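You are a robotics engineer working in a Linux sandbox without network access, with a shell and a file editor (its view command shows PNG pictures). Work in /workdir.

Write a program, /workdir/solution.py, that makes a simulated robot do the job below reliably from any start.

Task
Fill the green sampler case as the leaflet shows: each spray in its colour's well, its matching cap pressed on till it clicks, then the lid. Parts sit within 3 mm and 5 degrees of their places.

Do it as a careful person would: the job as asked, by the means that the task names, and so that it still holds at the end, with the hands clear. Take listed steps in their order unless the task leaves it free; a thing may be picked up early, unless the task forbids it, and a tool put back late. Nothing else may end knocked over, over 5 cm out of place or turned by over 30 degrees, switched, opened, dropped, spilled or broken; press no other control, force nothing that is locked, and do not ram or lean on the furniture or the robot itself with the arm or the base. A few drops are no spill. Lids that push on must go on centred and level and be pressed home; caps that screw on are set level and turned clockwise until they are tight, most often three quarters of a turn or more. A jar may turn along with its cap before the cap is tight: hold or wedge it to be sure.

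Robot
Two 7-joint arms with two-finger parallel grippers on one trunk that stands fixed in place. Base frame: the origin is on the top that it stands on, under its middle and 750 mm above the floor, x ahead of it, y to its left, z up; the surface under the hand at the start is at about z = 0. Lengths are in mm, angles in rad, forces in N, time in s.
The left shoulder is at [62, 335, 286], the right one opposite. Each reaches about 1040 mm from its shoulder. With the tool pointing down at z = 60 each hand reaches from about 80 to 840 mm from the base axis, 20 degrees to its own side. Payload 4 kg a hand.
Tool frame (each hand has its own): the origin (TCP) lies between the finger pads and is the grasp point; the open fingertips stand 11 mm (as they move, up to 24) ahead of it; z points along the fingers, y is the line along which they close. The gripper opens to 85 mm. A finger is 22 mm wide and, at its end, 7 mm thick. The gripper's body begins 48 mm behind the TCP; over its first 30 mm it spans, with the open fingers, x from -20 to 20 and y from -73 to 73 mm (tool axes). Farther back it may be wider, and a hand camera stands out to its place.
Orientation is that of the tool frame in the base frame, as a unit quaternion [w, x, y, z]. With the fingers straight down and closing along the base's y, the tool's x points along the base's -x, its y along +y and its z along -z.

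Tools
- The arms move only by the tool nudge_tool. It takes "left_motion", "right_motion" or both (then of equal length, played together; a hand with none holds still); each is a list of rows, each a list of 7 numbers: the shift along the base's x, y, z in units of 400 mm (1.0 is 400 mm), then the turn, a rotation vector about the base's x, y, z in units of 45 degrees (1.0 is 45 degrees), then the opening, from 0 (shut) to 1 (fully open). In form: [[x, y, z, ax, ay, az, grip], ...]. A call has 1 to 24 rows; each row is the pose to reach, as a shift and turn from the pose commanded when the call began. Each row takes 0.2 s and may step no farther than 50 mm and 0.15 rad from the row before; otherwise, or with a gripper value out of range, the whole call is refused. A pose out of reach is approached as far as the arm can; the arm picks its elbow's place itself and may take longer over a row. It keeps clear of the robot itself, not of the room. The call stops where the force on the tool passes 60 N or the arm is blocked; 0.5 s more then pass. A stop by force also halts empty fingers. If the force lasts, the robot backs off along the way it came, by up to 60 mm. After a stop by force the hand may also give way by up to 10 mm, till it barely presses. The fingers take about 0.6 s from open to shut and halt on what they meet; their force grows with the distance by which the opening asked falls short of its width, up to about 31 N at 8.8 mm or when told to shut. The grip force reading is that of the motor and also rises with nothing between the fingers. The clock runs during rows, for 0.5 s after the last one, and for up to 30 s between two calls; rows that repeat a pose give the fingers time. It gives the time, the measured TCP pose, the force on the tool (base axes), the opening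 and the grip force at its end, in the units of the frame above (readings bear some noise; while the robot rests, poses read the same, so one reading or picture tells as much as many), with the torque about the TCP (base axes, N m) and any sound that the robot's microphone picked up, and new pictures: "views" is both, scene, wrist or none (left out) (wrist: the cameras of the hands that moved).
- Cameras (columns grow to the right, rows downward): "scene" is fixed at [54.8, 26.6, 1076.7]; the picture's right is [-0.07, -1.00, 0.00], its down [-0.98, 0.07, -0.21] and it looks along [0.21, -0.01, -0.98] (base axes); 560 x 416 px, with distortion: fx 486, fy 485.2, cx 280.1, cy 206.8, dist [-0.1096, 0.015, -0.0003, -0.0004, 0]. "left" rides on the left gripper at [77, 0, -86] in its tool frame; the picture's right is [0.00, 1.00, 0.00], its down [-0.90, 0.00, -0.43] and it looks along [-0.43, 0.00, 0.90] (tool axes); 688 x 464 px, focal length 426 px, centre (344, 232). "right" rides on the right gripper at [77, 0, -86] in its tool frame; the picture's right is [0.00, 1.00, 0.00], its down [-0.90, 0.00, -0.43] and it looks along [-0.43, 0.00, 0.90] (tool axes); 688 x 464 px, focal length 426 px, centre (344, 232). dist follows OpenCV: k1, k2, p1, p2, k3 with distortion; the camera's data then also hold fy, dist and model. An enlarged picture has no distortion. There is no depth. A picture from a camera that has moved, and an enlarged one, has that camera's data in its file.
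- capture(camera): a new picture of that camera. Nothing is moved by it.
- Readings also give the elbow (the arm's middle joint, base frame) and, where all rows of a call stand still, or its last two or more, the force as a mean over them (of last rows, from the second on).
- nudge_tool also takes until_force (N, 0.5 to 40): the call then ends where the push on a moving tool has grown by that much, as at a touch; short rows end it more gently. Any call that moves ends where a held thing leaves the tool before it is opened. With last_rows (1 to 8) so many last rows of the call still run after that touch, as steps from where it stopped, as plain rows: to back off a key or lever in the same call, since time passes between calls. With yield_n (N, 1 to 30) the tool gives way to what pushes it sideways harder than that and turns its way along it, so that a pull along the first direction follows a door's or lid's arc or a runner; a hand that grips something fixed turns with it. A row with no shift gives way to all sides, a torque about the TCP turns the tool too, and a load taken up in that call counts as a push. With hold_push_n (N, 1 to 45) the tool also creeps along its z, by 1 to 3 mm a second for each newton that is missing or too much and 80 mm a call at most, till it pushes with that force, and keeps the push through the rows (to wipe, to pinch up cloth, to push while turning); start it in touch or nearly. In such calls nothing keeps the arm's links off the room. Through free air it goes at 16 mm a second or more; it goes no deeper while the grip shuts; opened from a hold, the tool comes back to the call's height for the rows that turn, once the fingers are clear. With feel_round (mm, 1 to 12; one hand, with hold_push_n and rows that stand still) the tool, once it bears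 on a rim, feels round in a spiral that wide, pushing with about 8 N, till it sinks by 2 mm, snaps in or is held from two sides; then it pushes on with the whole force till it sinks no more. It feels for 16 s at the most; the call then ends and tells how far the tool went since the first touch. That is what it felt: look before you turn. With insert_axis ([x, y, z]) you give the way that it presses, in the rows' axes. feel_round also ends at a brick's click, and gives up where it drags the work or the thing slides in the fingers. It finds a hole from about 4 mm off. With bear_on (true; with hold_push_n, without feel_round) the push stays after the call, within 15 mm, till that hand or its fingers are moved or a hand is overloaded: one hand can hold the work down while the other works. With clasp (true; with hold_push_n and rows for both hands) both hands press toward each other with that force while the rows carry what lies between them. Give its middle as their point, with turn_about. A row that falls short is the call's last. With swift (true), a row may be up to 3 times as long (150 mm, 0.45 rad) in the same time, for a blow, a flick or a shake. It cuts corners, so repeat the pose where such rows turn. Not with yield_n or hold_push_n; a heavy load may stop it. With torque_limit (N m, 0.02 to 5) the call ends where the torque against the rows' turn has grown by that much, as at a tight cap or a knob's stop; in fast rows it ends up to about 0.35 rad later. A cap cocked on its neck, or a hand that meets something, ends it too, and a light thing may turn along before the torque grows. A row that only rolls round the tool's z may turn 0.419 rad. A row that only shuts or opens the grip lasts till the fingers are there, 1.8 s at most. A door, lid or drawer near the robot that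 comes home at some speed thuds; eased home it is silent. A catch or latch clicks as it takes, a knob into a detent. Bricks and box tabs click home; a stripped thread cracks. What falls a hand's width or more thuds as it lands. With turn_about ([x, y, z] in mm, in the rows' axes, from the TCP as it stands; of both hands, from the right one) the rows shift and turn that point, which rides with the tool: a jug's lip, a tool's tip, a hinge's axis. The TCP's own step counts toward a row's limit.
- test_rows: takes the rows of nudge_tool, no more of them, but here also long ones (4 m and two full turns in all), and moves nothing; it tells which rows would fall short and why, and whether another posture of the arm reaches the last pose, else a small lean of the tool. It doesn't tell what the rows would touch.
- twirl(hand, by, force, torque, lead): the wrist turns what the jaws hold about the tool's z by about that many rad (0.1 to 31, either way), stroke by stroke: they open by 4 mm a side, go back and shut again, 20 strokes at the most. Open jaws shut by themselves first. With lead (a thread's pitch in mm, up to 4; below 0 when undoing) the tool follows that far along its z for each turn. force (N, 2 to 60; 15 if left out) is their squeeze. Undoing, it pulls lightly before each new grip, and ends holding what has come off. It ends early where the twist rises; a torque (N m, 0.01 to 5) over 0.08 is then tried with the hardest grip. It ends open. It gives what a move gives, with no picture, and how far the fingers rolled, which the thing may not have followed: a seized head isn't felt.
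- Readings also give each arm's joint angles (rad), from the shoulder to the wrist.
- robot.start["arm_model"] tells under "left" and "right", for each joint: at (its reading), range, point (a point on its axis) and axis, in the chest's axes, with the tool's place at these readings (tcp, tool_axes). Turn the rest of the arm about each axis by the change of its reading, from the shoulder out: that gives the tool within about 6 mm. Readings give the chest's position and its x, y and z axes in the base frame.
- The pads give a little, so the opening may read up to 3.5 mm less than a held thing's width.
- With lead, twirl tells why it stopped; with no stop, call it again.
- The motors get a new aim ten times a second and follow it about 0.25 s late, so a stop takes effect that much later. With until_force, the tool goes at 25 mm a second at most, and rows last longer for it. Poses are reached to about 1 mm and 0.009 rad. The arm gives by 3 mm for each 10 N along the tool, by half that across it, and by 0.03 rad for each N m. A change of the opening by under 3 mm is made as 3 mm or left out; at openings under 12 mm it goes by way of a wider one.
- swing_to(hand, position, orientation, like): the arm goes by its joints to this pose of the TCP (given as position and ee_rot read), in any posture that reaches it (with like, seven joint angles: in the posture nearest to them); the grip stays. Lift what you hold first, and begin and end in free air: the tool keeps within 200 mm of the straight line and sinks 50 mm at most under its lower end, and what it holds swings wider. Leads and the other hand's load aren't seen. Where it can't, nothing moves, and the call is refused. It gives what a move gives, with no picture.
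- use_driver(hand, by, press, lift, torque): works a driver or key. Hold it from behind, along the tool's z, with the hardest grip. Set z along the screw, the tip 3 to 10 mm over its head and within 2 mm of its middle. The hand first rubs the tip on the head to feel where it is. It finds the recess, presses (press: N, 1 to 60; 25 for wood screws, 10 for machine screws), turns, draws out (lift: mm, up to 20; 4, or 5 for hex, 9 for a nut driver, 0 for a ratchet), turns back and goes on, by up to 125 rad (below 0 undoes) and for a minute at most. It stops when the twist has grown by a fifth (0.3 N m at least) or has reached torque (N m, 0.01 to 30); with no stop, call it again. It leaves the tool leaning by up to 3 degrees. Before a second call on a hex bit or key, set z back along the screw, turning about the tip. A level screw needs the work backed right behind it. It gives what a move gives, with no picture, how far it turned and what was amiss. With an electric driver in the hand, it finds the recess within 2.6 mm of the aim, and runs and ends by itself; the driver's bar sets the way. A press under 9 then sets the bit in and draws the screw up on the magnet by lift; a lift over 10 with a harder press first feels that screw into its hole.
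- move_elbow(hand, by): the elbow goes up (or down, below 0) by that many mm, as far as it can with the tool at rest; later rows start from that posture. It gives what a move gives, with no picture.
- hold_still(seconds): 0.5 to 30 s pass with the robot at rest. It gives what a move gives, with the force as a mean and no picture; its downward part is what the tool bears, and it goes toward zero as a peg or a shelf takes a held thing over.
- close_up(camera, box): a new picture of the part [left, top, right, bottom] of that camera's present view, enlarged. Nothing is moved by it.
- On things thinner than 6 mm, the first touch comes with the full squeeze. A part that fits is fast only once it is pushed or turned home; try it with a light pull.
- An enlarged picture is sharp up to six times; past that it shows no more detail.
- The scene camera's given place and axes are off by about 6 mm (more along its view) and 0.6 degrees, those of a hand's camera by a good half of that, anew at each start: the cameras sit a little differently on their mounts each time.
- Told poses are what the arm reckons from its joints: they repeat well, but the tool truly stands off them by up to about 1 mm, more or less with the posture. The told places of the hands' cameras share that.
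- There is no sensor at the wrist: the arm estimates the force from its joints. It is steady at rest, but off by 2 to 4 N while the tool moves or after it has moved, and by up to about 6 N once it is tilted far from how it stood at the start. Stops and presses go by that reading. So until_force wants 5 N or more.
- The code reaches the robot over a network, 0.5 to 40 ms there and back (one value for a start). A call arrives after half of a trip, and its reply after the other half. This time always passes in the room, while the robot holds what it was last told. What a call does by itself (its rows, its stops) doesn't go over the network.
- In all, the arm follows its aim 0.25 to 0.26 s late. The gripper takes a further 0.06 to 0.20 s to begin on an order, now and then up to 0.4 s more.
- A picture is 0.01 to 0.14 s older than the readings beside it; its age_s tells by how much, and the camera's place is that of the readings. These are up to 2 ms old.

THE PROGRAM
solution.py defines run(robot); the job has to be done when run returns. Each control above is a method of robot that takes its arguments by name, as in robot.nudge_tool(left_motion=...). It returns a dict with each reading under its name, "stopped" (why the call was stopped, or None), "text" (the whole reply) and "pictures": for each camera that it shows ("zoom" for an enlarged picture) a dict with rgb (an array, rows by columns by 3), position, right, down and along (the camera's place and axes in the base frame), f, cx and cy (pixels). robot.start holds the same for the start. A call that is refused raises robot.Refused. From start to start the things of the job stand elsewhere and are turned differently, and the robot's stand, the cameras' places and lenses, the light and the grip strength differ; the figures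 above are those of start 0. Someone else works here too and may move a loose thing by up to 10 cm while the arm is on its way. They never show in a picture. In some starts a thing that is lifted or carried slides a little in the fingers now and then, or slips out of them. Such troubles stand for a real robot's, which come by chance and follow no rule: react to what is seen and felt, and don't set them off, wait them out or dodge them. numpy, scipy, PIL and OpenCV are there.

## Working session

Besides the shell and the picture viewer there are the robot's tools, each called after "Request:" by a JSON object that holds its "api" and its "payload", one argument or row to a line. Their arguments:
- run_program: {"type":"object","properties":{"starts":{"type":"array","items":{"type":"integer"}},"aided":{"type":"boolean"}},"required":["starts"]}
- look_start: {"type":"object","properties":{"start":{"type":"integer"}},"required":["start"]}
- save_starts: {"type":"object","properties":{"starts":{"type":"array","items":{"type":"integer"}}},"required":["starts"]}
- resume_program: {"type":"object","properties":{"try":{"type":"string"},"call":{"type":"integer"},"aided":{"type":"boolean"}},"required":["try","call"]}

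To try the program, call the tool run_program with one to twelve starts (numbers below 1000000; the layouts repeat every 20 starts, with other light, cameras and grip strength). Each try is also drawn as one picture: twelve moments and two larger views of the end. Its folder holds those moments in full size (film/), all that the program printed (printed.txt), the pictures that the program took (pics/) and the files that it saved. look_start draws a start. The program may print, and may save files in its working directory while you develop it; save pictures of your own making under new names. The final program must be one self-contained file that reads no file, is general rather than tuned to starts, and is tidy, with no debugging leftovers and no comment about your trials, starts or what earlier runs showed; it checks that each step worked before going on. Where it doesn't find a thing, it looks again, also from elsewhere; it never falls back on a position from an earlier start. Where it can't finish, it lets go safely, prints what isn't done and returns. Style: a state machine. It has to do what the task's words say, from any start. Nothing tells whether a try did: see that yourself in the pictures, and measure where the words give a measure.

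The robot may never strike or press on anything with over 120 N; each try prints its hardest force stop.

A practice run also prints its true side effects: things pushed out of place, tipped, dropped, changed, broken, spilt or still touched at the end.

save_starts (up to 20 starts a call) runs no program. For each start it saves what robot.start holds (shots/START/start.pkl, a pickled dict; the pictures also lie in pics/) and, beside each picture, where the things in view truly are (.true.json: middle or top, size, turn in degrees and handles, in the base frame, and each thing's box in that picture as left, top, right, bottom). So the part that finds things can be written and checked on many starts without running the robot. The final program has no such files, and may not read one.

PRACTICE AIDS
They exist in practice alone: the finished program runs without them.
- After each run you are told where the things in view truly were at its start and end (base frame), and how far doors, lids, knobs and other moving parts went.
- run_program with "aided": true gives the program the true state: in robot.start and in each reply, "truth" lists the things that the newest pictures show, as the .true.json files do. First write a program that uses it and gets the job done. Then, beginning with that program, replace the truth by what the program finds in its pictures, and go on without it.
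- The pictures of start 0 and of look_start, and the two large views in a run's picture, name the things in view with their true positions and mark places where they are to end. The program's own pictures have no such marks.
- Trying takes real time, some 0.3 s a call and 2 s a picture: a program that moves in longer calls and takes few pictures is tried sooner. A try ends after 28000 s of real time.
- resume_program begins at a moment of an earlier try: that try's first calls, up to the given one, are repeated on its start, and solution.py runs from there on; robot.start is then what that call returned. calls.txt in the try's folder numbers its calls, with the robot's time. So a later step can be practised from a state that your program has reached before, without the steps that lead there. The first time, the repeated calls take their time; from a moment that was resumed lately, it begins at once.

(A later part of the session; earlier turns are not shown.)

```bash
cd /workdir; cat src/e_arm.py src/f_scene.py
```

```text
# --------------------------------------------------------------------------- the arms


class Trouble(Exception):
    """A step did not go as planned; the job takes stock and tries again."""


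class Kinematics:
    """A shoulder-elbow-wrist model of one arm, for choosing postures and checking ways."""

    def __init__(self, model, chest, outward):
        points = np.array(model["point"] + [model["tcp"]], float)
        axes, tool = unit(np.array(model["axis"], float)), np.array(model["tool_axes"], float).T
        for i, at in enumerate(model["at"]):
            back = Rotation.from_rotvec(-at * axes[i]).as_matrix()
            points[i + 1:] = (points[i + 1:] - points[i]) @ back.T + points[i]
            axes[i + 1:], tool = axes[i + 1:] @ back.T, back @ tool
        self.shoulder = points[1] + chest
        self.lengths = np.diff(points[[1, 3, 5, 7], 2])
        self.signs, self.tool = np.sign(axes.sum(1)), tool
        self.limits = np.array(model["range"], float)
        outwards = np.arange(-70, 130, 2.5)
        self.swivels = np.radians(outward * outwards)
        self.swivel_costs = np.where(np.abs(outwards - 15) <= 55, np.radians(np.abs(outwards - 15)), np.inf)

    def forward(self, joints):
        """The elbow, the wrist and the tool's pose."""
        frame, places = shift(*self.shoulder), []
        for i, value in enumerate(np.degrees(joints * self.signs)):
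            frame = frame @ turn(Y if i % 2 else Z, value)
            if i in (2, 4, 6):
                frame = frame @ shift(z=self.lengths[i // 2 - 1])
                places.append(frame[:3, 3])
        return places[0], places[1], frame @ pose(self.tool)

    @staticmethod
    def euler(m):
        first, last = np.arctan2(m[:, 1, 2], m[:, 0, 2]), np.arctan2(m[:, 2, 1], -m[:, 2, 0])
        bend = np.arccos(np.clip(m[:, 2, 2], -1, 1))
        return np.c_[first, bend, last], np.c_[first - np.copysign(np.pi, first), -bend, last - np.copysign(np.pi, last)]

    def solutions(self, target):
        """Joint angles for a pose over all elbow places, and how awkward each is."""
        upper, fore, hand = self.lengths
        reach = target[:3, 3] - hand * target[:3, 2] - self.shoulder
        span = norm(reach)
        bend = (span ** 2 - upper ** 2 - fore ** 2) / (2 * upper * fore)
        if abs(bend) >= 1:
            return np.full((1, 7), 9.0), np.array([np.inf])
        way = reach / span
        up = unit(Z - way * way[2])
        out = (span ** 2 + upper ** 2 - fore ** 2) / (2 * span)
        elbows = out * way + np.sqrt(upper ** 2 - out ** 2) * (
            np.outer(np.cos(self.swivels), up) + np.outer(np.sin(self.swivels), np.cross(up, way)))
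        z_upper, z_fore = elbows / upper, (reach - elbows) / fore
        hinge = unit(np.cross(z_upper, z_fore))
        upper_axes, fore_axes = (np.stack([np.cross(hinge, z), hinge, z], 2) for z in (z_upper, z_fore))
        wrist_axes = fore_axes.transpose(0, 2, 1) @ target[:3, :3] @ self.tool.T
        joints = np.vstack([np.c_[a, np.full(len(a), np.arccos(bend)), b]
                            for a in self.euler(upper_axes) for b in self.euler(wrist_axes)]) * self.signs
        return joints, self.awkward(joints) + np.tile(self.swivel_costs, 4)

    def spare(self, joints):
        """How far each joint is from the end of the range that is used."""
        room = np.minimum(joints - self.limits[:, 0], self.limits[:, 1] - joints)
        return room - (0.25, 0.25, 0.25, 0.08, 0.25, 0.15, 0.25)

    def awkward(self, joints):
        spare = self.spare(joints)
        cost = 4 * np.maximum(0.25 - spare, 0).sum(-1) + 3 * np.maximum(0.4 - np.abs(joints[..., 5]), 0)
        return np.where(spare.min(-1) > 0, cost, np.inf)

    def posture(self, target, near=None):
        """The most comfortable joint angles for a pose, and their cost (inf if there are none)."""
        joints, cost = self.solutions(target)
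        cost = cost + 0.5 * (joints[:, 1] < 0) + 0.5 * (joints[:, 5] < 0)
        if near is not None:
            cost = cost + 0.15 * np.abs(joints - near).max(1)
        best = np.argmin(cost)
        return joints[best], cost[best]

    def trace(self, joints, frames):
        """The postures that the arm passes when it follows these poses, or None if it can't."""
        passed, least = [], np.minimum(self.spare(joints), 0) - 0.03
        for frame in frames:
            options, _ = self.solutions(frame)
            best = np.argmin(norm(options - joints, axis=1))
            if np.any(self.spare(options[best]) < least) or np.abs(options[best] - joints).max() > 0.5:
                return None
            joints = options[best]
            passed.append(joints)
        return passed

    def solids(self, joints, margin=0.0):
        """The arm in a posture, for the other one to keep clear of."""
        elbow, wrist, tool = self.forward(joints)
        links = [(self.shoulder, elbow, 104), (elbow, wrist, 104), (wrist, tool[:3, 3], 190)]
        return [Solid(along((a + b) / 2, b - a), np.add((d, d, norm(b - a) + 80), 2 * margin), True) for a, b, d in links]

    def link_balls(self, joints):
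        elbow, wrist, _ = self.forward(joints)
        points = np.vstack([np.linspace(self.shoulder, elbow, 8)[3:], np.linspace(elbow, wrist, 7)[1:]])
        return np.c_[points, np.full(len(points), 52.0)]


def between(start, end, stride=40.0, degrees=7.0):
    """Poses in even steps after the start, up to the end."""
    way, spin = end[:3, 3] - start[:3, 3], rotvec(end[:3, :3] @ start[:3, :3].T)
    count = max(1, int(np.ceil(max(norm(way) / stride, np.degrees(norm(spin)) / degrees))))
    return [pose(Rotation.from_rotvec(spin * s).as_matrix() @ start[:3, :3], start[:3, 3] + way * s)
            for s in np.arange(1, count + 1) / count]


def through(waypoints, **pace):
    return [frame for a, b in zip(waypoints, waypoints[1:]) for frame in between(a, b, **pace)]


def raised(frame, z):
    return moved(frame, Z * max(0.0, z - frame[2, 3]))


def station(arm, x, y, z, yaw=0, pitch=0):
    """A pose to look down from, given for the left arm and mirrored for the right one."""
    return level((x, y * arm.side, z), 180 + yaw * arm.side) @ turn(Y, pitch) @ DOWN


class Link:
    """The robot, its latest readings and the number of clicks that it has heard."""

    def __init__(self, robot):
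        self.robot, self.readings, self.clicks = robot, dict(robot.start), 0

    def call(self, control, **arguments):
        try:
            reply = getattr(self.robot, control)(**arguments)
        except self.robot.Refused as refusal:
            raise Trouble(f"{control} was refused: {refusal}") from None
        self.readings.update(reply)
        self.clicks += any(sound in str(reply.get("heard")) for sound in ("snap", "click"))
        return reply


class Arm:
    """One arm: its moves, its fingers and its camera."""

    def __init__(self, link, name):
        self.link, self.name = link, name
        self.side = 1 if name == "left" else -1
        start = link.robot.start
        self.model = Kinematics(start["arm_model"][name], np.array(start["chest position"]), self.side)
        self.aim, self.opening = self.pose, OPEN
        self.mount = self.told_mount = NOMINAL_MOUNT
        self.parking = station(self, 330, 470, 330)
        self.dice = np.random.default_rng(0)
        self.held = self.grip = None  # the thing in the fingers, and its pose in the tool frame

    def reading(self, key):
        return np.array(self.link.readings[f"{self.name}_{key}"], float)

    @property
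    def pose(self):
        return pose(Rotation.from_quat(np.roll(self.reading("ee_rot"), -1)).as_matrix(), self.reading("position"))

    @property
    def joints(self):
        return self.reading("joint angles")

    @property
    def gap(self):
        return float(self.reading("finger_gap"))

    @property
    def load(self):
        """The pose of the held thing."""
        return self.pose @ self.grip

    @property
    def width(self):
        """The size of the held thing between the fingers."""
        return self.held.width(inv(self.grip))

    # ---- moves

    def follow(self, frames, settle=0, free=True, **options):
        """Plays poses as rows. After a free move the aim is drawn toward what the arm reads."""
        frames = list(frames) + [frames[-1]] * settle
        while frames:
            batch, frames = frames[:24], frames[24:]
            rows = [[*((f[:3, 3] - self.aim[:3, 3]) / 400), *(rotvec(f[:3, :3] @ self.aim[:3, :3].T) / (np.pi / 4)),
                     self.opening / OPEN] for f in batch]
            reply = self.link.call("nudge_tool", **{self.name + "_motion": np.array(rows).tolist()}, **options)
            self.aim = batch[-1]
            off = inv(self.aim) @ self.pose
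            short = free and (norm(off[:3, 3]) > 4 or norm(rotvec(off[:3, :3])) > 0.04)
            if reply["stopped"] or short:
                self.aim = self.pose
                if free:
                    raise Trouble(f"the {self.name} arm stopped short ({reply['stopped'] or 'out of reach'})")
                return reply
        if free and settle:
            self.aim = self.aim @ twist(0.3 * untwist(off))
        return reply

    def line(self, target, stride=40.0, settle=2, **options):
        return self.follow(between(self.aim, target, stride), settle, **options)

    def steer(self, target, point=(0, 0, 0)):
        """Brings a point of the tool frame as near to its place in a close pose as the arm can.

        The arm takes its aim in steps of 1 mm and 0.01 rad; a slight lean makes up for the rest.
        """
        for _ in range(3):
            self.aim = now = self.pose
            turns = 0.01 * (np.round(difference(now, target)[3:] / 0.01) + grid(range(-2, 3), range(-2, 3), (0,)))
            misses = apply(target, point) - now[:3, 3] - Rotation.from_rotvec(turns).apply(now[:3, :3] @ point)
            steps = np.c_[np.round(misses), turns]
            cost = norm((misses - steps[:, :3])[:, :2], axis=1) + 10 * norm(turns - difference(now, target)[3:], axis=1)
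            best = steps[np.argmin(cost + 0.08 * steps.any(1))]
            if not best.any():
                break
            self.line(nudged(now, best), stride=10, settle=1)
        self.aim = self.pose

    def feel(self, target, force, stride=5.0):
        """Goes straight to a pose and says whether it met something on the way."""
        return bool(self.line(target, stride, settle=1, free=False, until_force=force)["stopped"])

    def lower(self, depth, force, stride=2.0):
        return self.feel(moved(self.aim, -depth * Z), force, stride)

    def rise(self, height, stride=15.0):
        """Goes straight up, also out of a touch."""
        reply = self.line(moved(self.aim, height * Z), stride, free=False)
        self.aim = self.pose
        if reply["stopped"]:
            raise Trouble(f"the {self.name} arm could not rise ({reply['stopped']})")

    def lift_clear(self, solids):
        self.rise(self.hover(self.aim, solids)[2, 3] - self.aim[2, 3])

    def set_opening(self, opening, rows=1):
        self.opening = float(np.clip(opening, 0, OPEN))
        return self.follow([self.aim] * rows, free=False)

    def swing(self, joints, halvings=2):
        """Goes by the joints to a posture; if that is refused, in shorter legs. Says whether it got there."""
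        target = self.model.forward(joints)[2]
        try:
            reply = self.link.call("swing_to", hand=self.name, position=target[:3, 3].tolist(), like=joints.tolist(),
                                   orientation=np.roll(Rotation.from_matrix(target[:3, :3]).as_quat(), 1).tolist())
        except Trouble:
            return halvings > 0 and all(self.swing(end, halvings - 1) for end in ((self.joints + joints) / 2, joints))
        self.aim = target
        if reply["stopped"] or norm(self.pose[:3, 3] - target[:3, 3]) > 4:
            self.aim = self.pose
            raise Trouble(f"the {self.name} arm's swing stopped short ({reply['stopped']})")
        return True

    def balls(self):
        load = [self.held.solid(self.grip).balls()] if self.held else []
        return np.vstack([hand_balls(self.gap)] + load)

    def hover(self, target, solids):
        """The lowest pose straight above the target that is well clear of the solids."""
        frames = arranged(np.arange(0, 300, 4.0)[:, None] * Z, [target])
        tight = np.flatnonzero(clearance(self.balls(), frames, solids) < 15)
        return frames[min(tight[-1] + 1, len(frames) - 1) if len(tight) else 0]

    def keeps_clear(self, frames, postures, solids, margin):
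        """Whether a way keeps the margin; near its ends, as much as the ends do."""
        gaps = clearance(self.balls(), frames, solids)
        places = np.array(frames)[:, :3, 3]
        needed = np.full(len(frames), float(margin))
        for end in (0, -1):
            needed = np.minimum(needed, gaps[end] - 1 + 0.2 * norm(places - places[end], axis=1))
        links = np.array([self.model.link_balls(joints) for joints in postures[::2]])
        rooms = np.array([(solid.distance(links[..., :3]) - links[..., 3]).min(1) for solid in solids])
        return np.all(gaps >= needed) and np.all(rooms > np.minimum(rooms[:, :1] - 8, 5))

    def straight_way(self, waypoints, solids, joints):
        """The posture at the end of a way by rows, or None if it is not free."""
        postures = self.model.trace(joints, through(waypoints, stride=25, degrees=6))
        fine = [waypoints[0]] + through(waypoints, stride=12, degrees=4)
        return postures[-1] if postures and self.keeps_clear(fine, postures, solids, 14) else None

    def travel(self, target, solids):
        """Takes the tool to a pose: by rows over the lowest free way, else by its joints."""
        options, costs = self.model.solutions(target)
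        if not np.isfinite(costs.min()):
            raise Trouble(f"a pose is out of the {self.name} arm's reach")
        for tries in range(4):
            for height in (0, 130, 180, 240, 320):
                for way in self.routes(self.aim, raised(self.aim, height), raised(target, height), target):
                    end = self.straight_way(way, solids, self.joints)
                    if end is not None and costs[np.argmin(norm(options - end, axis=1))] < costs.min() + 0.6 + tries:
                        return self.follow(through(way), settle=3)
            for a, postures, b in itertools.islice(self.detours(target, solids, tries), 1):
                self.line(a, settle=0)
                if all(self.swing(joints) for joints in postures):
                    return self.follow(through([self.aim, b, target]), settle=3)
        raise Trouble(f"the {self.name} arm finds no free way")

    def detours(self, target, solids, tries):
        """Ways by the joints: a pose in free air to begin at, the postures to pass, and one to end at.

        The first try goes directly or by a usual posture; later ones by postures drawn at random.
        """
        start, end = self.joints, self.model.posture(target, self.joints)[0]
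        exits, entries = self.lifts(self.aim, start, solids), self.lifts(target, end, solids)
        if tries == 0:
            for (a, at_a), (b, at_b) in sorted(itertools.product(exits, entries), key=lambda ends: ends[0][0][2, 3] + ends[1][0][2, 3]):
                if postures := self.swings(at_a, at_b, solids):
                    yield a, postures, b
            hubs = [self.model.posture(station(self, 380, 250, z, yaw))[0] for z in (330, 480) for yaw in (0, 100, -100)]
        else:
            hubs = start + (end - start) * self.dice.uniform(0.2, 0.8, (120, 1)) + self.dice.normal(0, 0.2 + 0.2 * tries, (120, 7))
            hubs = sorted((hub for hub in hubs[self.model.spare(hubs).min(1) > 0]
                           if clearance(self.balls(), self.model.forward(hub)[2], solids)[0] >= 60),
                          key=lambda hub: norm(hub - start) + norm(hub - end))
        for hub in hubs:
            out = next(((a, leg) for a, at_a in exits if (leg := self.swings(at_a, hub, solids))), None)
            back = out and next(((b, leg) for b, at_b in entries if (leg := self.swings(hub, at_b, solids))), None)
            if back:
                yield out[0], out[1] + back[1], back[0]

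    @staticmethod
    def routes(start, a, b, target):
        """The way over a and b that turns the short way round, then the one that rolls the long way."""
        yield [start, a, b, target]
        spin = rotvec(b[:3, :3] @ a[:3, :3].T)
        if abs(spin[2]) > 1.5:
            middle = pose(Rotation.from_rotvec(spin / 2).as_matrix() @ a[:3, :3], (a[:3, 3] + b[:3, 3]) / 2)
            yield [start, a, middle @ turn(Z, 180), b, target]

    def lifts(self, frame, joints, solids):
        """Poses in free air that rows reach from this one, with their postures."""
        middle = unit((380, 250 * self.side, 330) - frame[:3, 3])
        for shifts in ([0 * Z, 40 * Z, 100 * Z, 180 * Z, 100 * middle, 200 * middle], cone(70, 60, 8) + cone(130, 60, 8)):
            ends = arranged(shifts, [frame])
            reached = [(end, self.straight_way([frame, end], solids, joints)) for end in ends[clearance(self.balls(), ends, solids) > 40]]
            reached = [(end, posture) for end, posture in reached if posture is not None]
            if reached:
                break
        return reached[:6]

    def swings(self, start, end, solids):
        """The postures at which to stop on a way by the joints; none if that way is not free."""
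        postures = np.linspace(start, end, 3 + int(np.abs(end - start).max() / 0.06))
        frames = np.array([self.model.forward(joints)[2] for joints in postures])
        if clearance(self.balls(), frames, solids).min() < 35 or not self.keeps_clear(frames, postures, solids, 0):
            return []
        places = frames[:, :3, 3]
        chord = np.linspace(places[0], places[-1], len(places))
        if norm(places - chord, axis=1).max() < 120 and places[:, 2].min() > chord[:, 2].min() - 30:
            return [end]
        halves = [self.swings(start, (start + end) / 2, solids), self.swings((start + end) / 2, end, solids)]
        return halves[0] + halves[1] if all(halves) else []

    # ---- the camera

    def calibrate(self, shots):
        """Learns the camera's place from (picture, tool pose) pairs taken with open fingers."""
        told = np.array([inv(tool) @ told_camera(picture) for picture, tool in shots])
        self.told_mount = pose(Rotation.from_matrix(told[:, :3, :3]).mean().as_matrix(), told[:, :3, 3].mean(0))
        mount = camera_mount([View(picture, self.told_mount, self.told_mount) for picture, _ in shots])
        if mount is None:
            raise Trouble(f"the {self.name} camera could not be calibrated")
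        self.mount = mount

    def snap(self):
        return self.link.call("capture", camera=self.name)["pictures"][self.name]

    def view(self, picture):
        view = View(picture, self.told_mount, self.mount)
        in_tool = view.from_tool()
        for hull in hand_hulls(self.gap):
            view.hidden |= in_tool.outline(hull)
        view.hidden = cv2.dilate(view.hidden, np.ones((3, 3), np.uint8), iterations=int(1 + view.f / 426))
        return view

    def look(self, at=None, span=None):
        """A picture; with a point and a span (mm), an enlarged one of that much around the point."""
        box = None
        if at is not None:
            camera = self.pose @ self.mount
            local = apply(inv(camera), at)
            whole = self.link.robot.start["pictures"][self.name]
            size = np.array(whole["rgb"].shape[1::-1], float)
            half = size / 2 * max(whole["f"] * span / max(local[2], 1) / size[1], 1 / 6)
            if local[2] > 30 and half[1] < size[1] / 2:
                middle = np.clip(whole["f"] * local[:2] / local[2] + size / 2, half, size - half)
                box = np.r_[middle - half, middle + half].tolist()
        return self.view(self.link.call("close_up", camera=self.name, box=box)["pictures"]["zoom"] if box else self.snap())


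# --------------------------------------------------------------------------- the scene

LOOSE = Solid(shift(400, 0, 41), (800, 1400, 82))  # where a loose thing may stand unseen


class Scene:
    """All things and where they were last seen."""

    def __init__(self):
        self.board, self.leaflet, self.lid, self.case, self.insert = Board(), Leaflet(), Lid(), Case(), Insert()
        self.sprays, self.caps = [Spray(mark) for mark in range(5)], [Cap(mark) for mark in range(5)]
        self.parts = [self.lid, self.case, self.insert] + self.sprays + self.caps
        self.packed = [self.case]  # the case and what it holds, which move as one

    def group(self, thing):
        return self.packed if thing in self.packed else [thing]

    def anchor(self, thing):
        """The part by which a thing's group is found."""
        return self.group(thing)[:2][-1]

    def known(self, *but):
        return [thing for thing in [self.leaflet] + self.parts if thing.seen and thing not in but]

    def obstacles(self, *but):
        return FIXTURES + self.board.solids()[1:] + [solid for thing in self.known(*but) for solid in thing.solids()]

    def screens(self, thing):
        """What may hide a thing."""
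        return [solid for solid in self.obstacles(thing) + [self.board.screen()] if solid.distance(thing.place) > 0]

    def ground(self):
        """What a hand has to be above to move freely."""
        return [LOOSE] + [solid for thing in self.known(self.leaflet) for solid in thing.solids()]

    def lose(self, thing):
        for member in self.group(thing):
            member.seen = False

    def move(self, thing, frame):
        """Notes a new pose; the anchor takes its group along."""
        members = self.group(thing) if thing is self.anchor(thing) else [thing]
        change = (level(frame[:3, 3], heading(frame)) if len(members) > 1 else frame) @ inv(thing.frame)
        for member in members:
            member.frame, member.seen = change @ member.frame, True

    def see(self, thing, views, guesses=None, slack=None):
        """Measures a thing near where it was, or near the guesses; says whether it is there."""
        frame, share, merit = max((thing.refine(guess, views, slack) for guess in guesses or [thing.frame]), key=lambda found: found[2])
        there = merit > thing.enough or share > 0.6
        if there:
            self.move(thing, frame)
        return there

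    def seek(self, thing, views):
        """Looks for a thing anywhere in the views; says whether it was found."""
        alike = [other.solid() for other in self.known(thing) if not other.round or other.mark == thing.mark]
        frame, _ = thing.find([view.steep().without(alike) for view in views], self.board)
        if frame is not None:
            self.move(thing, frame)
            thing.oriented = type(thing).oriented
        return frame is not None

    def rests(self, thing, near):
        """Batches of poses at free and even places where a thing may be set down, the handiest first."""
        frames = arranged(grid(range(200, 441, 40), range(-360, 401, 40), (0,)), thing.attitudes())
        outline = Solid(np.eye(4), thing.size + 24).corners()
        floors = self.board.floor(outline @ frames[:, :3, :3].transpose(0, 2, 1) + frames[:, None, :3, 3])
        frames[:, 2, 3] += floors[:, 0]
        room = clearance(thing.solid(np.eye(4)).balls(), frames, self.obstacles(thing))
        cost = np.where((np.ptp(floors, axis=1) == 0) & (room > 25), norm(frames[:, :3, 3] - near, axis=1) - 4 * room, np.inf)
        frames = frames[np.argsort(cost)[:np.isfinite(cost).sum()]]
        return [frames[i:i + 120] for i in range(0, len(frames), 120)]
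```

```bash
cd /workdir; cat src/g_steps.py src/h_plan.py
```

```text
# --------------------------------------------------------------------------- the steps

RELEASE = 6.0  # how much wider than a thing the fingers open to let it go
SEATED = (3, 3, 3, 3, 3, 3)  # how far a thing may be off when it is looked for on its base


def from_above(z, gap):
    """The tool's pose in a standing thing's frame, with the fingertips at that height."""
    return shift(0, 0, z + fingertip(gap)) @ DOWN


def slanted(thing, lean, camera_up, end):
    """The tool's pose in the frame of a round thing, leaning from its z toward its x.

    The pads reach down its z as far as the given end, and stop short of the far side.
    """
    frame = turn(Y, lean) @ DOWN @ turn(Z, 180 if camera_up else 0)
    corners = apply(frame, grid((-11, 11), (0,), (fingertip(thing.size[0]),)))
    return shift(1.3 - thing.size[0] / 2 - corners[:, 0].min(), 0, end - corners[:, 2].min()) @ frame


def endwise(thing, lean, aside, height):
    """The tool's pose for taking a round thing by its ends, with the fingertips that far short of its axis."""
    return turn(Z, lean) @ turn(Y, 90) @ shift(0, aside, height + fingertip(thing.size[2])) @ DOWN @ turn(Z, 90)


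def either_way(holds):
    """The holds on a round thing, and the same with its ends swapped."""
    return [(flip @ hold, cost) for hold, cost in holds for flip in (np.eye(4), turn(X, 180))]


class Step:
    """Takes one thing to its place on a base.

    A hold is the tool's pose in the thing's frame; each comes with a cost.
    """

    spare = 9.0             # how much wider than the thing the fingers open to take it
    closed = 0.0            # the opening that is asked while it is held
    viewpoints = ((0, 0, 0), (0, 0, 30))  # from where the base can be looked at: along the tool's x and y, and up
    looks = 1               # how many of them are used
    entry = 0.0             # how far above its goal the thing first meets the base
    base_slack, clicked = None, False

    def __init__(self, scene, thing, base):
        self.scene, self.thing, self.base, self.done, self.tries = scene, thing, base, False, 0

    def handling_holds(self):
        """Holds that serve to set the thing down so that it can be taken to its place."""
        return self.holds()

    def clearing_holds(self):
        """Holds that serve to get the thing out of a tight spot."""
        return [(hold @ shift(z=-3) @ turn(Y, lean), abs(lean) / 30) for hold, _ in self.holds() for lean in (15, -15, 30, -30)]

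    def is_held(self, arm):
        return max(self.closed + 1.5, 10) < arm.gap < arm.width + 3

    def lead(self, arm, goal, pivot, stages, force):
        """Leads the thing through stages (shift from the goal, pitch and roll about a pivot).

        Says whether it got through them all without meeting anything.
        """
        way = [goal @ shift(x, y, z) @ shift(*pivot) @ turn(Y, pitch) @ turn(X, roll) @ inv(shift(*pivot)) @ inv(arm.grip)
               for x, y, z, pitch, roll in stages]
        return not arm.follow(through([arm.aim] + way, stride=1.5, degrees=1.5), 1, free=False, until_force=force)["stopped"]

    def aim(self, arm, goal):
        """Brings the thing's lower end exactly over its place."""
        target = moved(goal, (self.entry + 3.5) * Z) @ inv(arm.grip)
        arm.steer(target, apply(arm.grip, -self.thing.size[2] / 2 * Z))

    def guesses(self):
        """Where the thing may be after it was let go over its base."""
        return [self.thing.frame, self.goal_like(self.thing.frame)]

    def goal_like(self, frame):
        return min(self.goals(), key=lambda goal: angle(goal[:3, 0], frame[:3, 0]))

    def is_home(self):
        off = self.thing.place - self.goals()[0][:3, 3]
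        return self.thing.seen and angle(self.thing.frame[:3, 2], Z) < 4.5 and abs(off[2]) < 2.2 and norm(off[:2]) < 12

    def conclude(self):
        self.done = True
        self.scene.packed.append(self.thing)


class InsertStep(Step):
    """The foam is squeezed narrow; one end dips into the case and pushes it into line."""

    spare, closed, entry, looks = 28.0, 24.0, 29.0, 2
    viewpoints = ((30, 85, 35), (30, -85, 35), (30, 65, 70), (30, -65, 70))

    def holds(self):
        return [(spin @ from_above(9.5, 43), 0.0) for spin in spins(180)]

    def goals(self):
        return [self.base.frame @ shift(z=10) @ spin for spin in spins(180)]

    def seat(self, arm, goal):
        stages = ((-3, 0, 33, 3.5, 0), (-3, 0, 23.5, 3.5, 0), (1.5, 0, 23.5, 3.5, 0), (3, 0, 23.5, 0, 0), (3, 0, 20, 0, 0))
        return self.lead(arm, goal, (85.4, 0, -23), stages, 8) and arm.lower(28, 9, 2.5)

    def conclude(self):
        """From now on the case is found by the insert, which hides it."""
        super().conclude()
        self.base.frame = level(self.thing.place - 10 * Z, heading(self.thing.frame))


class SprayStep(Step):
    entry = 26.0

    def holds(self):
        return [(from_above(-4, 16), 0.0)] + [(slanted(self.thing, lean, camera_up, -4), lean / 30 + 0.8 * (not camera_up))
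                                              for lean in (15, 30, 45) for camera_up in (True, False)]

    def handling_holds(self):
        return [(slanted(self.thing, 90, camera_up, -15), 0.0) for camera_up in (True, False)] + self.holds()

    def clearing_holds(self):
        return either_way((slanted(self.thing, lean, camera_up, end), abs(end + 13) / 20)
                          for lean in (0, 20, 50, 70, 90) for camera_up in (True, False) for end in (-28, -13, 0))

    def goals(self):
        return [self.base.seat(self.thing.mark) @ spin for spin in spins()]

    def seat(self, arm, goal):
        self.aim(arm, goal)
        arm.lower(12, 7, 1.5)
        return arm.load[2, 3] - goal[2, 3] < self.entry - 5.5 and arm.lower(self.entry, 7, 2.5)


class CapStep(Step):
    """The cap goes over the head tilted, slides down one side of it onto the collar, and is pressed till it clicks."""

    entry, looks, base_slack = 18.0, 2, SEATED
    viewpoints = ((0, 55, 25), (0, -55, 25), (0, 25, 45), (0, -25, 45), (0, 0, 10), (0, 0, 60))

    def holds(self):
        return ([(slanted(self.thing, lean, True, -14.5), cost) for lean, cost in ((42, 0.0), (35, 0.1), (52, 0.3))]
                + [(slanted(self.thing, lean, True, -9.5), 1.0) for lean in (25, 35)])

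    def handling_holds(self):
        return either_way([(slanted(self.thing, 90, camera_up, -11), 0.0) for camera_up in (True, False)]
                          + [(slanted(self.thing, lean, True, -9.5), 1.0) for lean in (58, 50)])

    def clearing_holds(self):
        across = [(slanted(self.thing, lean, camera_up, end), abs(end + 12) / 10) for lean in (0, 25, 50, 70, 90)
                  for camera_up in (True, False) for end in (-14.5, -9.5, -4.5, -0.5)]
        by_ends = [(endwise(self.thing, lean, aside, height), 1.2 + height / 12 + abs(aside) / 10)
                   for lean in (0, 20, -20, 40, -40) for aside in (0, 5, -5) for height in (-5, -1, 2)]
        return either_way(across + by_ends)

    def goals(self):
        return [level(self.base.crown()[:3, 3], heading(self.scene.insert.frame)) @ spin for spin in spins(10)]

    def seat(self, arm, goal):
        pivot, clicks = (0, 0, -11), arm.link.clicks
        self.aim(arm, goal @ shift(*pivot) @ turn(Y, -10) @ inv(shift(*pivot)))
        self.lead(arm, goal, pivot, ((0, 0, 15, -10, 0), (-2.5, 0, 12, -10, 0), (-2.5, 0, 6, -10, 0), (0, 0, 5, 0, 0), (0, 0, 1.5, 0, 0)), 7)
        if arm.load[2, 3] - goal[2, 3] < 4.2:
            for force in (20, 28, 36):
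                if arm.link.clicks == clicks:
                    arm.lower(0.7 * force + 4, force, 1.5)
                    arm.follow([arm.pose], free=False)
        self.clicked = arm.link.clicks > clicks
        return self.clicked

    def guesses(self):
        return [moved(self.base.crown(), height * Z) for height in (0, 4, 9)]

    def is_home(self):
        return super().is_home() and self.clicked


class LidStep(Step):
    """The lid is held lightly, so that it keeps its width; one corner dips first and draws the case into line."""

    spare, closed, entry, looks = 28.0, 46.0, 17.0, 2
    viewpoints = ((25, 100, 0), (25, -100, 0), (25, 80, 40), (25, -80, 40))

    def holds(self):
        return [(spin @ from_above(11, 50), 0.0) for spin in spins(180)]

    def goals(self):
        return [self.base.frame @ shift(z=41) @ spin for spin in spins(180)]

    def seat(self, arm, goal):
        stages = ((2.5, 2.5, 20, 3, -10), (2.5, 2.5, 11.5, 3, -10), (-1, 2.5, 11.5, 3, -10), (-2.5, 2.5, 11.5, 0, -10),
                  (-2.5, -1.5, 11.5, 0, -10), (-3, -4, 11.5, 0, 0), (-3.5, -4.5, 9, 0, 0), (-3, -4, 5, 0, 0))
        return self.lead(arm, goal, (86, 22, -35), stages, 8) and arm.lower(12, 8, 1.5)


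# --------------------------------------------------------------------------- choosing arms and poses

Plan = collections.namedtuple("Plan", "cost arm aspect hold rest")  # rest: where the thing is set down first, if at all


class Planner:
    """Chooses among the arms, holds and poses. With doubt, other choices than the best get their turn."""

    AWKWARD = 4.5  # the cost from which a detour is preferred

    def __init__(self, scene, arms):
        self.scene, self.arms = scene, arms
        self.idle = {arm: other.model.solids(other.model.posture(other.parking)[0], 15) for arm, other in zip(arms, arms[::-1])}
        self.doubt, self.dice = 0.0, np.random.default_rng(0)
        self.shunned = []  # arms and tool poses that have led to trouble

    def rate(self, arm, frames, gap, obstacles, closed=None):
        """How awkward and tight each pose is (inf if it can't be taken); where the fingers close, with the way down to it."""
        frames, shut = np.reshape(frames, (-1, 4, 4)), hand_balls(closed or gap)
        balls, obstacles = np.vstack([hand_balls(gap), shut]), obstacles + self.idle[arm]
        shut[:, 3] += 8 * (shut[:, 3] > 5)
        balls[:, 3] += 4 * (balls[:, 3] >= 10)
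        floors = [TABLE, Solid(self.scene.board.frame, self.scene.board.size + (6, 6, 0))]
        room = np.where(clearance(np.vstack([balls, shut]), frames, floors) > -0.8, np.inf, 0)
        for z in (0, 8, 20, 40, 70):
            left = room > 1.5
            room[left] = np.minimum(room[left], clearance(balls, shift(z=z) @ frames[left], obstacles))
        costs = np.full(len(frames), np.inf)
        for i in np.flatnonzero(room > 1.5):
            joints, cost = arm.model.posture(frames[i])
            if (np.isfinite(cost) and arm.model.trace(joints, between(frames[i], moved(frames[i], (110 if closed else 10) * Z)))
                    and clearance(arm.model.link_balls(joints), np.eye(4), obstacles + [TABLE])[0] > 15):
                failures = sum(other is arm and norm(difference(frame, frames[i]) * (1, 1, 1, 60, 60, 60)) < 25 for other, frame in self.shunned)
                costs[i] = cost + 3 / room[i] + self.AWKWARD * failures
        return costs + np.maximum(-arm.side * frames[:, 1, 3], 0) / 400 + self.doubt * self.dice.random(len(frames))

    def taking(self, step, arm, frames, hold):
        width = step.thing.width(np.reshape(hold, (-1, 4, 4))[0])
        return self.rate(arm, frames @ hold, width + step.spare, self.scene.obstacles(step.thing), width)

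    def goal(self, step, arm, hold):
        """The best of a step's goals for this hold, and its cost."""
        goals, width = step.goals(), step.thing.width(hold)
        costs = self.rate(arm, np.array(goals) @ hold, width + RELEASE / 3, self.scene.obstacles(step.thing, step.base), width)
        return goals[np.argmin(costs)], costs.min()

    def takes(self, step, options):
        """For options (arm, hold, cost), the plans that can take the thing where it lies."""
        aspects, plans = np.array(step.thing.aspects()), []
        for (arm, _), alike in itertools.groupby(options, lambda option: (option[0], step.thing.width(option[1]))):
            _, holds, extras = zip(*alike)
            costs = self.taking(step, arm, aspects, np.array(holds)[:, None]).reshape(len(holds), -1)
            plans += [Plan(extra + row.min(), arm, aspects[np.argmin(row)], hold, None) for hold, extra, row in zip(holds, extras, costs)]
        return sorted((plan for plan in plans if np.isfinite(plan.cost)), key=lambda plan: plan.cost)

    def plan(self, step, working):
        """How to take a step's thing: straight to its place, else to a rest from which it can go there, else into the open."""
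        def options(holds):
            return [(arm, hold, cost + 0.3 * (arm is not working)) for arm in self.arms for hold, cost in holds]

        placing = [(arm, hold, cost + self.goal(step, arm, hold)[1]) for arm, hold, cost in options(step.holds())]
        placing = [option for option in placing if np.isfinite(option[2])]
        if not placing:
            raise Trouble(f"no hand reaches the place of the {step.thing.name}")
        direct = self.takes(step, placing)
        if direct and direct[0].cost < min(option[2] for option in placing) + self.AWKWARD:
            return direct[0]
        batches = self.scene.rests(step.thing, step.base.place)
        for holds, dearest, stranded in ((step.handling_holds, self.AWKWARD, np.inf), (step.clearing_holds, np.inf, 9.0)):
            plans = [plan for plan in self.takes(step, options(holds())) if plan.cost < dearest]
            for rests, plan in itertools.product(batches, plans[:8]):
                costs = self.taking(step, plan.arm, rests, plan.hold)
                rests, costs = rests[np.isfinite(costs)], costs[np.isfinite(costs)]
                costs += np.minimum(np.min([cost + self.taking(step, arm, rests, hold) for arm, hold, cost in placing], 0), stranded)
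                if np.isfinite(costs).any():
                    return plan._replace(rest=rests[np.argmin(costs)])
        if not direct:
            raise Trouble(f"no hand can take the {step.thing.name}")
        return direct[0]

    def rest(self, step, arm):
        """A free place where the arm can set down what it holds, as it holds it; at worst a little above one."""
        for height, rests in itertools.product((0, 4, 8, 14), self.scene.rests(step.thing, arm.load[:3, 3])):
            rests = shift(z=height) @ rests
            costs = self.taking(step, arm, rests, inv(arm.grip))
            if np.isfinite(costs).any():
                return rests[np.argmin(costs)]
        raise Trouble(f"there is no place to set the {step.thing.name} down")

    def viewpoints(self, step, arm, goal):
        """Poses from which the arm that holds a step's thing can look at the base."""
        ground = self.scene.ground()
        hover = arm.hover(goal @ inv(arm.grip), ground)
        frames = np.array([arm.hover(moved(hover @ shift(x, y), up * Z), ground) for x, y, up in step.viewpoints])
        free = np.isfinite(self.rate(arm, frames, arm.gap, self.scene.obstacles()))
        free &= clearance(arm.balls(), frames, self.scene.obstacles()) > 10
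        return list(frames[free][:step.looks]) or [hover]

    def lookout(self, arms, point, offsets):
        """An arm and a pose whose camera looks at a point from one of the offsets; the first arm is preferred."""
        aims = np.reshape([along(point + offset, -offset) @ spin for offset in offsets for spin in spins(30)], (-1, 4, 4))
        options = []
        for arm in arms:
            frames = aims @ inv(arm.mount)
            costs = self.rate(arm, frames, OPEN, self.scene.obstacles() + [LOOSE]) + 0.3 * (arm is not arms[0])
            costs += [angle(frame[:3, 2], -Z) / 40 + norm(difference(arm.pose, frame)[3:]) / 4 for frame in frames]
            options += [(cost, arm, frame) for cost, frame in zip(costs, frames) if np.isfinite(cost)]
        return min(options, key=lambda option: option[0])[1:] if options else None
```

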